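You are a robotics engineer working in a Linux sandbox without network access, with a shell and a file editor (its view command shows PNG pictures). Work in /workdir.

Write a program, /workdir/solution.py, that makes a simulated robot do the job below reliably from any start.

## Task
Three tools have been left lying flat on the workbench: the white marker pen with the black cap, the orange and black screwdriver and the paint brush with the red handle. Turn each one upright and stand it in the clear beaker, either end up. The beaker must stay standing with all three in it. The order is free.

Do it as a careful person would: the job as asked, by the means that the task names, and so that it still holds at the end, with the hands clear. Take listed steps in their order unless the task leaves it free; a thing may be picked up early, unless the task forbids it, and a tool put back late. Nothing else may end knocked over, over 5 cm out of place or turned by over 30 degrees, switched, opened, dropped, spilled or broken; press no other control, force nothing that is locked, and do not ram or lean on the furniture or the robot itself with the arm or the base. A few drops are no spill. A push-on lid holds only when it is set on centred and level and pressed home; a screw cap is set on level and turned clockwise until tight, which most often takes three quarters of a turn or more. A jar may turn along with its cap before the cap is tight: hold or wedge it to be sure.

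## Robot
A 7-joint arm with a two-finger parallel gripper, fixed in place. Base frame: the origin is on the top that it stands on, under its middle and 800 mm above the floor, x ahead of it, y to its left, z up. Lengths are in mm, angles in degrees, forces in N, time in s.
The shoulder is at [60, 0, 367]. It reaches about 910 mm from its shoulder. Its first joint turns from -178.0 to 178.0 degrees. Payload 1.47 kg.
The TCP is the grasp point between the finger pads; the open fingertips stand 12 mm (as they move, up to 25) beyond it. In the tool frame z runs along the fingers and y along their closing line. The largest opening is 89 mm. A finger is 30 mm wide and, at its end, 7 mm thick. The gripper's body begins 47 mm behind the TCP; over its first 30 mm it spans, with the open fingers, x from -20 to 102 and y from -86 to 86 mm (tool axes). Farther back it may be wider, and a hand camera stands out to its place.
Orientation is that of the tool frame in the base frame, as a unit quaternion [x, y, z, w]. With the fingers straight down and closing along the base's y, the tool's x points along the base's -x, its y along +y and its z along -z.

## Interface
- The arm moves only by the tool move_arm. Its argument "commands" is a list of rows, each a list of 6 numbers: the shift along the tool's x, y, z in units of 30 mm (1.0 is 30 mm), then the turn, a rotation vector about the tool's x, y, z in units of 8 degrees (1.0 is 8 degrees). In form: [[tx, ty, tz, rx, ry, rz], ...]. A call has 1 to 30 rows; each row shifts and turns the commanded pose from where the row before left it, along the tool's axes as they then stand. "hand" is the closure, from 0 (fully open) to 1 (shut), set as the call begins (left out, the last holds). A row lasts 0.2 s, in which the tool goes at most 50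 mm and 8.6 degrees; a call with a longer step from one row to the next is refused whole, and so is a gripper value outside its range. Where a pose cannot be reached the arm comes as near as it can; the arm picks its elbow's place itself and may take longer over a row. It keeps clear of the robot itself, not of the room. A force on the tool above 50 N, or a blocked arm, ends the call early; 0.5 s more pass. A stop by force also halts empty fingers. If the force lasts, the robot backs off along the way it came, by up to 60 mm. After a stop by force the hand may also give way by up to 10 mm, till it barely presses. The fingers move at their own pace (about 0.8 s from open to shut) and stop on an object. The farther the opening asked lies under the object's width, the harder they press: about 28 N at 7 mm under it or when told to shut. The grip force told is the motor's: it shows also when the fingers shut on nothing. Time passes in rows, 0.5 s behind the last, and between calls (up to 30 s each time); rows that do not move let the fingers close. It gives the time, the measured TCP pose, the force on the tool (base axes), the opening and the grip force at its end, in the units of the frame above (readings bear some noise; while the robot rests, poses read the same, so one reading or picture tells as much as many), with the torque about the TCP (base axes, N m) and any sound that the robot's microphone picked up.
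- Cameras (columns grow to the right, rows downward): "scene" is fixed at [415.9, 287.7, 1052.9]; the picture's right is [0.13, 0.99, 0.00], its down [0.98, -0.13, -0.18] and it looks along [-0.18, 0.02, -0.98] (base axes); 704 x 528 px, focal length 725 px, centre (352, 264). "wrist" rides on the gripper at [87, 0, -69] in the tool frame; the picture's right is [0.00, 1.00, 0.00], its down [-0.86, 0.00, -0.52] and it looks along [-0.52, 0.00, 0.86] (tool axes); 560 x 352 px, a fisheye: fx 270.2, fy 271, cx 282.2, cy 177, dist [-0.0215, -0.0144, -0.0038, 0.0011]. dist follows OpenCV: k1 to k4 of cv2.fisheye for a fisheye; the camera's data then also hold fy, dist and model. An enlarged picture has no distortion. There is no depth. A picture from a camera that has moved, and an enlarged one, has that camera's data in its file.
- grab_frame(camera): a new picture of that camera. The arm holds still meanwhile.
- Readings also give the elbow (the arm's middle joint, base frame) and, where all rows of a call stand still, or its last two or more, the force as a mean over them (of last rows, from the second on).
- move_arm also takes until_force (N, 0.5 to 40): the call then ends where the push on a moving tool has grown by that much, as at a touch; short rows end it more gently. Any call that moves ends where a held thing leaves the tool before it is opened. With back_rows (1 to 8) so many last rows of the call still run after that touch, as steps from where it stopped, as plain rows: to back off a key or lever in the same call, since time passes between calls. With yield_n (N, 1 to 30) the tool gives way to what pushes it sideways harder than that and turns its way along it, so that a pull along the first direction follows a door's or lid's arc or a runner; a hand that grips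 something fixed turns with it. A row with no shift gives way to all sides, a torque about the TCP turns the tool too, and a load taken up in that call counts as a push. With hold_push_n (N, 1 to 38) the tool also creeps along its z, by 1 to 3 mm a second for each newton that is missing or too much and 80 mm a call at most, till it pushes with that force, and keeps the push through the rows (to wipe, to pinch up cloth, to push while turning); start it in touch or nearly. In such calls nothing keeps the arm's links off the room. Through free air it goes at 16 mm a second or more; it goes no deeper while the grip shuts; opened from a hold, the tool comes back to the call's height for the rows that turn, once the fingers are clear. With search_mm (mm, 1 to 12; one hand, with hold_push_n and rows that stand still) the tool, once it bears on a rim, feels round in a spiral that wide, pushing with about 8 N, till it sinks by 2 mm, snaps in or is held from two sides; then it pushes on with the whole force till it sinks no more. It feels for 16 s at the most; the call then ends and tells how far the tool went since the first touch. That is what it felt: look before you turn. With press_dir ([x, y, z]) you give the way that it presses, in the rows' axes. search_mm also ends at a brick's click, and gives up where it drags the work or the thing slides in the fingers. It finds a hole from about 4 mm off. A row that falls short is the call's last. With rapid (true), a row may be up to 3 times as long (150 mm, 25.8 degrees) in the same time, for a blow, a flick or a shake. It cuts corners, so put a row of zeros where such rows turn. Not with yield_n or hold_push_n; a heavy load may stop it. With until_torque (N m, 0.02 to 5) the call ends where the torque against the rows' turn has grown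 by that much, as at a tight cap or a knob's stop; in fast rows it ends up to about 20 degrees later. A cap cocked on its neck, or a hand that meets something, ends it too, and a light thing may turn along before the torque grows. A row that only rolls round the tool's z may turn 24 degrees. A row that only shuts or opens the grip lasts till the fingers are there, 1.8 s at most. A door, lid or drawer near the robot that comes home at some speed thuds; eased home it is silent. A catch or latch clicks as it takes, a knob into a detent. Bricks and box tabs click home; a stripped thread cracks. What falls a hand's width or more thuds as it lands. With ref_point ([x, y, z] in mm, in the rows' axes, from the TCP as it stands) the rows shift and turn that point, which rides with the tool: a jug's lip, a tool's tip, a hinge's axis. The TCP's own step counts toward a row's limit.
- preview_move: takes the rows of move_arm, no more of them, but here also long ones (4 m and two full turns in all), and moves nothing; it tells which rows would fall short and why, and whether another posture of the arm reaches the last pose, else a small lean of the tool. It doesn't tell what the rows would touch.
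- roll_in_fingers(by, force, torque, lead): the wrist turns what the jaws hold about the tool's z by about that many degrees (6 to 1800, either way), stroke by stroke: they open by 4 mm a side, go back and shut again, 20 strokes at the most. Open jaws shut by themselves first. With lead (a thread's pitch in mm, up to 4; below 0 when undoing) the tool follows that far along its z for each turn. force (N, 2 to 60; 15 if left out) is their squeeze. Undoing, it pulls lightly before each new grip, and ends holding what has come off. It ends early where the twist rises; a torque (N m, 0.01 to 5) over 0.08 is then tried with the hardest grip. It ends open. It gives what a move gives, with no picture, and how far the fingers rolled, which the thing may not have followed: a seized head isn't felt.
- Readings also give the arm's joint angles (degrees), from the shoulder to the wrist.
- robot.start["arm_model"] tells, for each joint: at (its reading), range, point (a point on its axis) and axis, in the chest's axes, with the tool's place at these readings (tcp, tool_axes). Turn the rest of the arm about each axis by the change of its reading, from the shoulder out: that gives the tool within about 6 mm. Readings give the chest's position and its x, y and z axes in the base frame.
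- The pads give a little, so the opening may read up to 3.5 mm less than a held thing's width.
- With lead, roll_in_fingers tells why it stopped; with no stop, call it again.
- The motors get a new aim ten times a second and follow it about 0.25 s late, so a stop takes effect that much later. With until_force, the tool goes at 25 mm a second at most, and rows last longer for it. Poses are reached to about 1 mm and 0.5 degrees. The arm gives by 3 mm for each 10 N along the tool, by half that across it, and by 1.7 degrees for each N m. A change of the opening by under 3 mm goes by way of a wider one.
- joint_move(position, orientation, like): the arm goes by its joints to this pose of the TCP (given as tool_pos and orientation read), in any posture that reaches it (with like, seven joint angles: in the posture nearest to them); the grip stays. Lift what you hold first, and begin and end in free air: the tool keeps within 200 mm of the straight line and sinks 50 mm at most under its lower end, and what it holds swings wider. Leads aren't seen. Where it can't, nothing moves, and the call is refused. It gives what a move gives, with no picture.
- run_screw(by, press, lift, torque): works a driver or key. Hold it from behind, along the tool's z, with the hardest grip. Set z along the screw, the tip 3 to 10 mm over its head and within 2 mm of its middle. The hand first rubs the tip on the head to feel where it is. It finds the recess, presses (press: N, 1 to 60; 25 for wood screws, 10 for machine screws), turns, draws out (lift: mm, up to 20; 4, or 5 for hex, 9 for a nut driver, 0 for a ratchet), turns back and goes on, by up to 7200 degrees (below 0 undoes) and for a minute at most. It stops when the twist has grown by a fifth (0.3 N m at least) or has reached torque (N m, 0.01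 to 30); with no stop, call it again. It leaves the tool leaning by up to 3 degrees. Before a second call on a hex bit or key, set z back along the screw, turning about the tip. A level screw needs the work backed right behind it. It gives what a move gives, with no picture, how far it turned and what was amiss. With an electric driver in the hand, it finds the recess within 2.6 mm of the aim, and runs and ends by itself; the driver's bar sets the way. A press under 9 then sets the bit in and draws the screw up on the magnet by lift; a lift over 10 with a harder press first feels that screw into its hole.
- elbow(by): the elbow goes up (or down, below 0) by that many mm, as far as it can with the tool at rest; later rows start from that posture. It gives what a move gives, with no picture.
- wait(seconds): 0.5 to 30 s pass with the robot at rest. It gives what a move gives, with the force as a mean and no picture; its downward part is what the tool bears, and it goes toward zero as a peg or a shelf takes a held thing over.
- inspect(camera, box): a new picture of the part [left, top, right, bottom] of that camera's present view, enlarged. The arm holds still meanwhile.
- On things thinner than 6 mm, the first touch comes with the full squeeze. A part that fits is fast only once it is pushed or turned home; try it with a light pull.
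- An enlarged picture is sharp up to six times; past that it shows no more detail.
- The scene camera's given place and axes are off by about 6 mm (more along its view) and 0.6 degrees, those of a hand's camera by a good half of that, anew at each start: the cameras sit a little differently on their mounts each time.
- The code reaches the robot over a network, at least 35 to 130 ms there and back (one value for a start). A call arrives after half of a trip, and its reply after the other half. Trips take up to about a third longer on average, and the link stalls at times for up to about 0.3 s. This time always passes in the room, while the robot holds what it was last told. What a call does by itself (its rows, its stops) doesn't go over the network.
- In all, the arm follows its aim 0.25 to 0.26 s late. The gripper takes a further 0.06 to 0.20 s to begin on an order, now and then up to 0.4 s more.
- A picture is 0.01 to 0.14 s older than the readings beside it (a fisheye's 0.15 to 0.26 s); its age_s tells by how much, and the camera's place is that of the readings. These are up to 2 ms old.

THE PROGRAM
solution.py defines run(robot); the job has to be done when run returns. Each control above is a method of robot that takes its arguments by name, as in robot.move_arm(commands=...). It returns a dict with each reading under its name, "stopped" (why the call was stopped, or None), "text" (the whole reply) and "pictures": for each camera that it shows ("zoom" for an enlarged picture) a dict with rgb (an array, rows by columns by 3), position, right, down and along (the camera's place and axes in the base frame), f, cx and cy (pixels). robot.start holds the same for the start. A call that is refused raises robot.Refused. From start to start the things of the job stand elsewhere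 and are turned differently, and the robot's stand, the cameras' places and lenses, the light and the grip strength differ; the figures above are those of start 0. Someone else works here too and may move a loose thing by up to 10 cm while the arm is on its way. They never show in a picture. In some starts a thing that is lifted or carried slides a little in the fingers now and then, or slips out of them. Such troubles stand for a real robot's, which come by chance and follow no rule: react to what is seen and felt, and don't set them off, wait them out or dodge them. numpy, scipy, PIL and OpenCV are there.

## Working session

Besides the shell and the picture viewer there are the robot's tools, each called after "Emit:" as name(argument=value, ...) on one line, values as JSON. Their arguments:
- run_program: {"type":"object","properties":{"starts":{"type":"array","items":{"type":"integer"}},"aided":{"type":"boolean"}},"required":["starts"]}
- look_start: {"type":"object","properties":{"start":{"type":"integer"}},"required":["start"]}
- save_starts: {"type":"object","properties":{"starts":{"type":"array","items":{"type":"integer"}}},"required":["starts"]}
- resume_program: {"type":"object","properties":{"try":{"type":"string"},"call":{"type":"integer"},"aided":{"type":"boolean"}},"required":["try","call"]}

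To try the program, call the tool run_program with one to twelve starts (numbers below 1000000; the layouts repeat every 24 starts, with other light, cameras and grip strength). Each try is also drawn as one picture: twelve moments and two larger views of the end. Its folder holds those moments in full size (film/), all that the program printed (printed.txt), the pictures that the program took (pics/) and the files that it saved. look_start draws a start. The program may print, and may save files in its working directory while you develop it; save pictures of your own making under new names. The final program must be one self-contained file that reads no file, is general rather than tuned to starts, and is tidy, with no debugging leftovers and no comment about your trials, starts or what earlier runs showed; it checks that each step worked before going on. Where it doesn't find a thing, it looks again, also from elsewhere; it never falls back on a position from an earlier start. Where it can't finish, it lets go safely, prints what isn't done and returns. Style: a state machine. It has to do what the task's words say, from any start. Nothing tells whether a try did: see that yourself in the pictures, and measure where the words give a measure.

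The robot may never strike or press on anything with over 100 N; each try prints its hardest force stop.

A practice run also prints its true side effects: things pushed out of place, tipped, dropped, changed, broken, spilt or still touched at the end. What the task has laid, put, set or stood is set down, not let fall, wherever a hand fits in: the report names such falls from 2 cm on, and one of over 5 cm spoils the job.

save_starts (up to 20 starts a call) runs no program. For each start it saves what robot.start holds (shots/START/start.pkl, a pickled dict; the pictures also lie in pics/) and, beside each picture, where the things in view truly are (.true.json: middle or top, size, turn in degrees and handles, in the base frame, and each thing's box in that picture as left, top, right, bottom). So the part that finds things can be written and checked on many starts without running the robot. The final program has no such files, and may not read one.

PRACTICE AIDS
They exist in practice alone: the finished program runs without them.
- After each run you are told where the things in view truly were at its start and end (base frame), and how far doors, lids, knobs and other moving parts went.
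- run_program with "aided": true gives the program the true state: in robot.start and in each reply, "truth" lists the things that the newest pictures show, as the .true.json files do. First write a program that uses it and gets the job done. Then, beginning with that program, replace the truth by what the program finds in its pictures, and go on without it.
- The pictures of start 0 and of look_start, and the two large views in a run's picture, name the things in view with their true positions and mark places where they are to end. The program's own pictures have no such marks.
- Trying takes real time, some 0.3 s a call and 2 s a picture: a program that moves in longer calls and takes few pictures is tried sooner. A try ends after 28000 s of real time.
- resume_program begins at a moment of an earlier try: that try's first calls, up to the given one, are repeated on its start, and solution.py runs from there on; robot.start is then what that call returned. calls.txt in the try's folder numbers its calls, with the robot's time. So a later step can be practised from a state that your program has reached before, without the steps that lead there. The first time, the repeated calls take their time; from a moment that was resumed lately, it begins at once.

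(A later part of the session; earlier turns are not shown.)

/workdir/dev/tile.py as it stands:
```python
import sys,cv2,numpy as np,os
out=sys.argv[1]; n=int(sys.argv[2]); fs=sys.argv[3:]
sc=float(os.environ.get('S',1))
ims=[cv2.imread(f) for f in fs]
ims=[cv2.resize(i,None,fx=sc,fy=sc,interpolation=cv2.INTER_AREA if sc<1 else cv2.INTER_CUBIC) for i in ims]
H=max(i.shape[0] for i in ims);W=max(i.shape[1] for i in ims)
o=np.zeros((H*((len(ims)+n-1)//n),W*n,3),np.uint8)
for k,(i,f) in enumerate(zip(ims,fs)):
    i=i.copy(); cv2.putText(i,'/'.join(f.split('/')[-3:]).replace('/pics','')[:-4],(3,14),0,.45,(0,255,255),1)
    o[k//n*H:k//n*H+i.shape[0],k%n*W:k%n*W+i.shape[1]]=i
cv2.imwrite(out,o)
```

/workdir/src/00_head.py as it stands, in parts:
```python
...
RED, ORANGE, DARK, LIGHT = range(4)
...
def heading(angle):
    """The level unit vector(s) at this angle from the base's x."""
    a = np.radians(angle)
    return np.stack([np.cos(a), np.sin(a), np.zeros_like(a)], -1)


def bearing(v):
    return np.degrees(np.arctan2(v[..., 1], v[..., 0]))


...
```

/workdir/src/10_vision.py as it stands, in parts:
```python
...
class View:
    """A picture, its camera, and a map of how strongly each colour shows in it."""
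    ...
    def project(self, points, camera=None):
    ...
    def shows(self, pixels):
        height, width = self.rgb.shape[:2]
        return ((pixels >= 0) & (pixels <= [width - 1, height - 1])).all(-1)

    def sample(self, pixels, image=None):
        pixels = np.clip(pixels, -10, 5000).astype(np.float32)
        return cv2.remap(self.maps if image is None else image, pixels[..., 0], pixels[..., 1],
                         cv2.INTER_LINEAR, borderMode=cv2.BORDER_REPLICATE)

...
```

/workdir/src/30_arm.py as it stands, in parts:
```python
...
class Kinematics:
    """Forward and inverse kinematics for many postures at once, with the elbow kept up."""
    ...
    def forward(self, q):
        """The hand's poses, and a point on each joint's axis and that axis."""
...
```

```bash
cd /workdir; P=runs/005_start1/pics; S=0.75 python dev/tile.py dev/t.png 3 $P/014_zoom.png $P/018_zoom.png $P/039_zoom.png $P/052_zoom.png $P/059_zoom.png $P/078_zoom.png $P/090_zoom.png $P/096_zoom.png $P/116_zoom.png;  S=0.9 python dev/tile.py dev/t2.png 3 $P/017_wrist.png $P/029_wrist.png $P/038_wrist.png $P/058_wrist.png $P/068_wrist.png $P/077_wrist.png $P/095_wrist.png $P/106_wrist.png $P/115_wrist.png; cat $P/018_zoom.json
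```

```text
{"position": [542.7, 334.1, 256.0], "right": [-0.0014, -1.0, -0.0029], "down": [-0.1858, -0.0026, 0.9826], "along": [-0.9826, 0.0019, -0.1858], "f": 300.7, "cx": 285.4, "cy": 272.2, "age_s": 0.226}
```

View /workdir/dev/t.png

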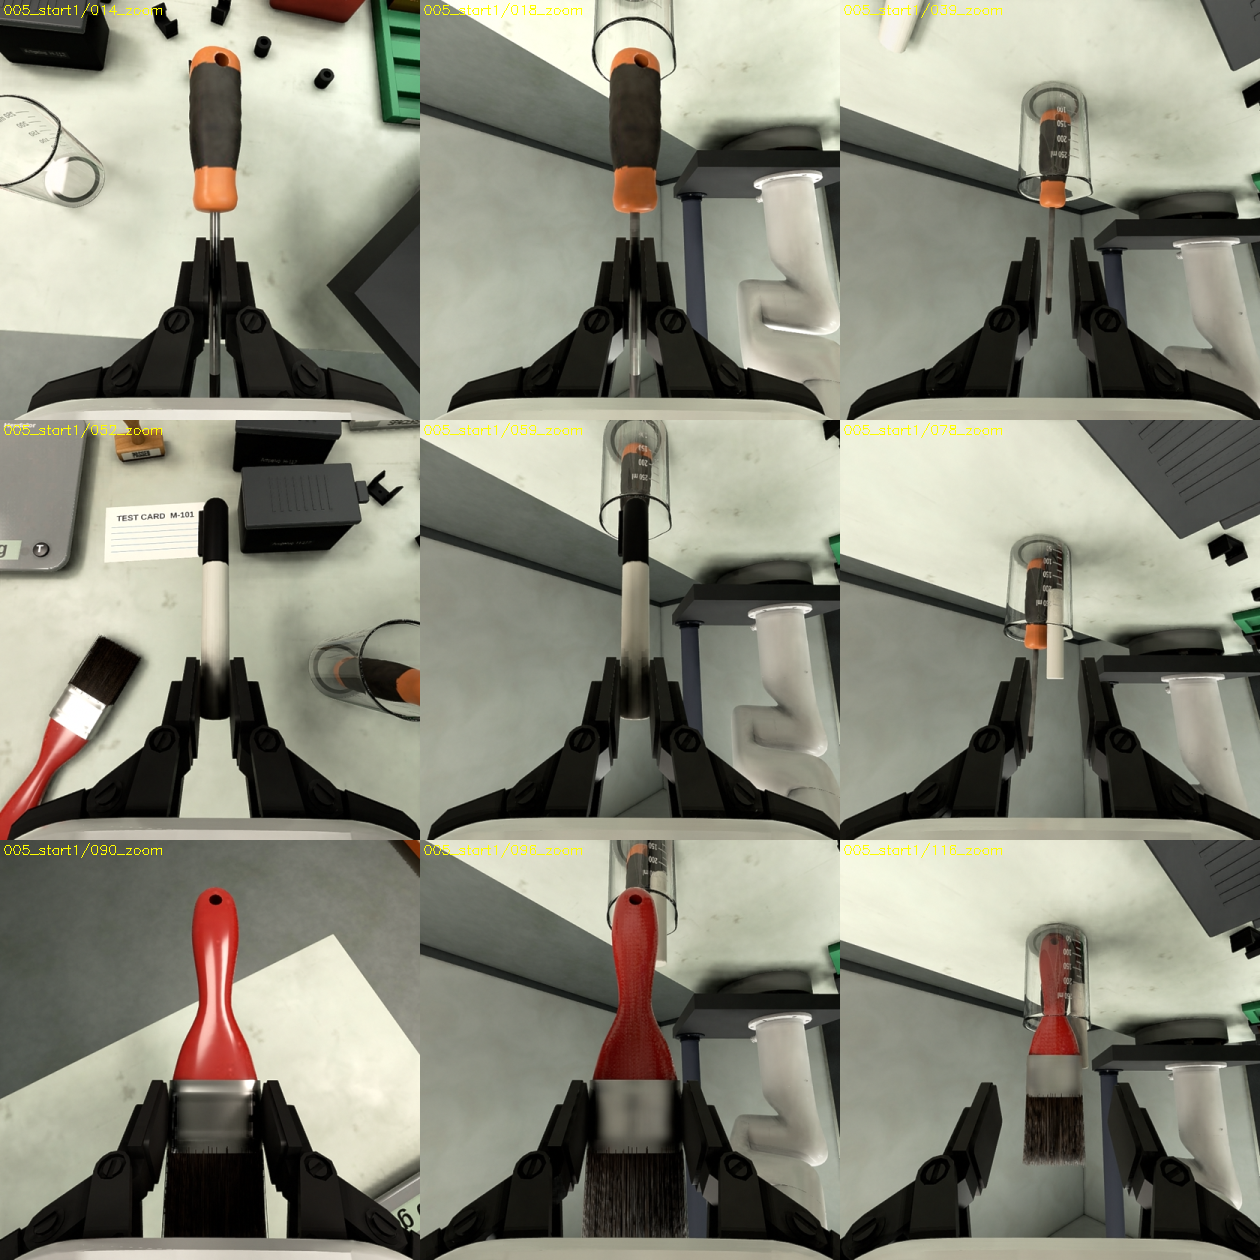

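View /workdir/dev/t2.png

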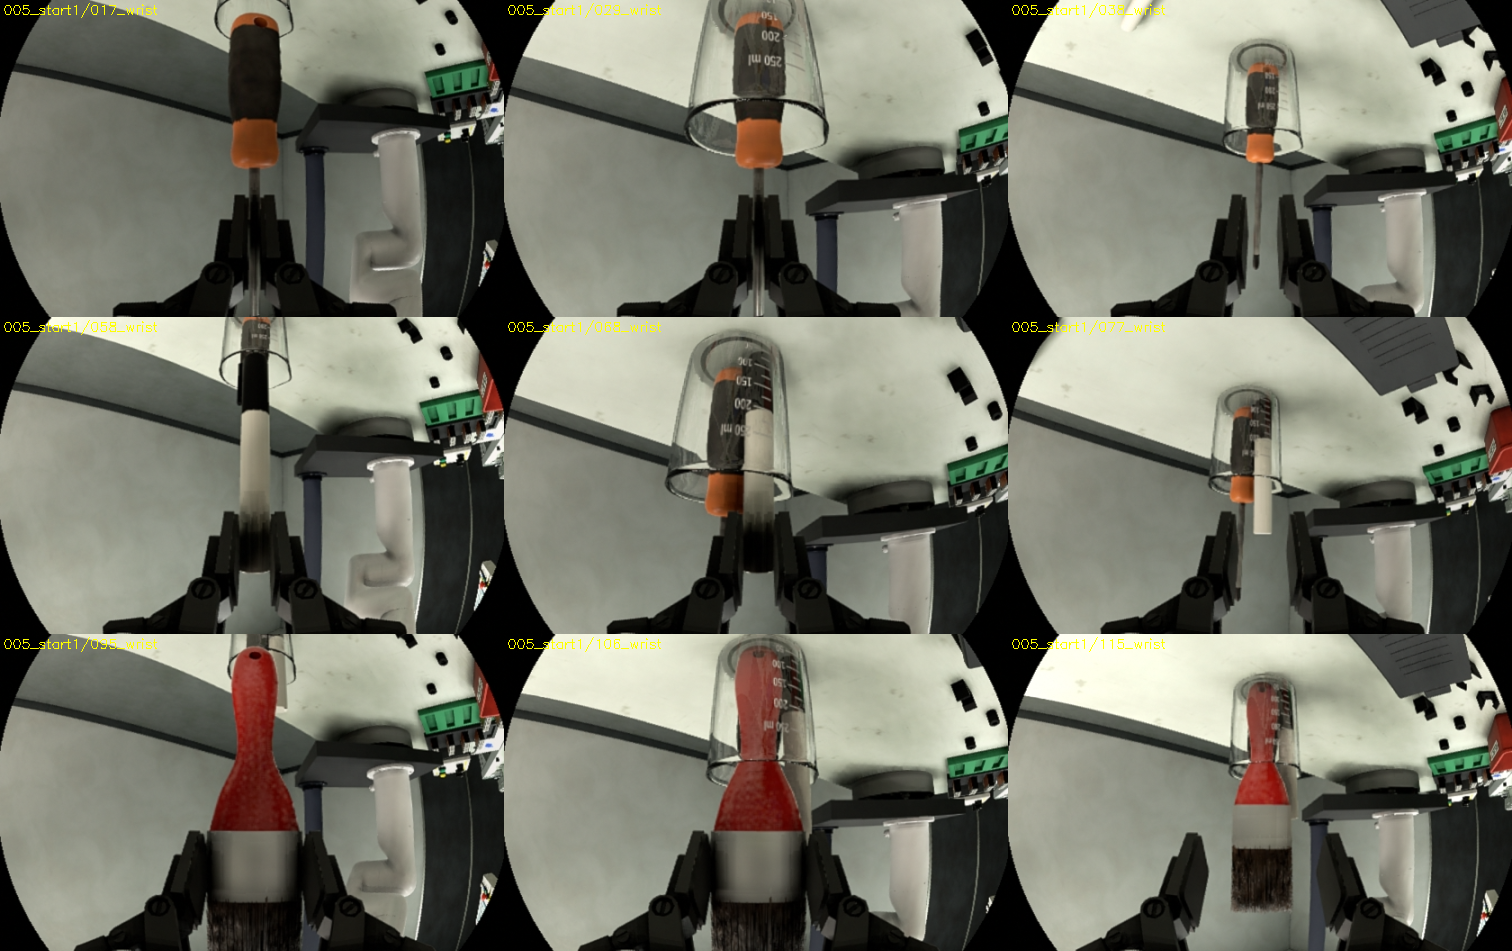

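```bash
cd /workdir; cat > dev/t_side.py <<'E'
exec(open('/workdir/dev/common.py').read())
for i in range(12):
    s=pickle.load(open(f'shots/{i}/start.pkl','rb')); T=json.load(open(f'shots/{i}/pics/000_scene.true.json'))['things']
    v=View(s['pictures']['scene']); K=Kinematics(s)
    m=[a for a in T if a['name']=='marker pen']
    aim=bearing(v.aim()-K.shoulder)
    light=cv2.GaussianBlur(v.maps[...,LIGHT],(0,0),1.5); busy=np.hypot(*np.gradient(light))>0.02
    out=[]
    for sg in (1,-1):
        P=K.shoulder+np.arange(300,750,5.)[:,None,None]*heading(aim+sg*np.arange(10,70,.5))
        px=v.project(P); sh=v.shows(px); out.append((v.sample(px,busy.astype(np.float32))[sh].mean().round(2),sh.mean().round(2)))
    print(i,'aim',round(aim),'axis',round(m[0]['yaw']+180+180)%360-180 if m else None,'J1',s['joint angles'][0],'hand',round(bearing(np.array(s['tool_pos'])-K.shoulder)),out)
for q in ([90,-20,0,135,0,65,0],[90,-10,0,120,0,70,0],[90,-25,0,130,0,75,0]):
    print(K.forward(np.array([q],float))[0])
E
python dev/t_side.py
```

```text
0 aim 62 axis 45 J1 70.0 hand 76 [(np.float32(0.11), np.float64(0.79)), (np.float32(0.21), np.float64(0.67))]
1 aim 57 axis 45 J1 79.0 hand 85 [(np.float32(0.17), np.float64(1.0)), (np.float32(0.43), np.float64(1.0))]
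2 aim 48 axis 45 J1 65.5 hand 72 [(np.float32(0.16), np.float64(0.9)), (np.float32(0.29), np.float64(0.66))]
3 aim 65 axis 45 J1 66.3 hand 73 [(np.float32(0.06), np.float64(0.84)), (np.float32(0.18), np.float64(0.64))]
4 aim -56 axis -45 J1 -81.7 hand -78 [(np.float32(0.05), np.float64(0.7)), (np.float32(0.37), np.float64(0.78))]
5 aim 59 axis 45 J1 65.1 hand 15 [(np.float32(0.02), np.float64(0.82)), (np.float32(0.25), np.float64(0.7))]
6 aim 54 axis 45 J1 50.7 hand 59 [(np.float32(0.11), np.float64(0.95)), (np.float32(0.21), np.float64(0.56))]
7 aim 58 axis 45 J1 36.9 hand 40 [(np.float32(0.02), np.float64(1.0)), (np.float32(0.43), np.float64(1.0))]
8 aim 8 axis 0 J1 59.3 hand 31 [(np.float32(0.07), np.float64(0.99)), (np.float32(0.3), np.float64(0.7))]
9 aim 53 axis 45 J1 38.2 hand 45 [(np.float32(0.02), np.float64(0.69)), (np.float32(0.24), np.float64(0.73))]
10 aim 69 axis 45 J1 70.9 hand 77 [(np.float32(0.07), np.float64(0.94)), (np.float32(0.17), np.float64(0.6))]
11 aim 55 axis 45 J1 99.4 hand 21 [(np.float32(0.04), np.float64(0.94)), (np.float32(0.33), np.float64(0.99))]
Pose(p=array([[ 60.13, 368.08, 338.96]]), R=array([[[ 0.,  1.,  0.],
        [ 1., -0.,  0.],
        [ 0.,  0., -1.]]]))
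Pose(p=array([[ 60.13, 424.99, 373.54]]), R=array([[[ 0.,  1.,  0.],
        [ 1., -0.,  0.],
        [ 0.,  0., -1.]]]))
Pose(p=array([[ 60.13, 350.44, 394.14]]), R=array([[[ 0.,  1.,  0.],
        [ 1., -0.,  0.],
        [ 0.,  0., -1.]]]))
```

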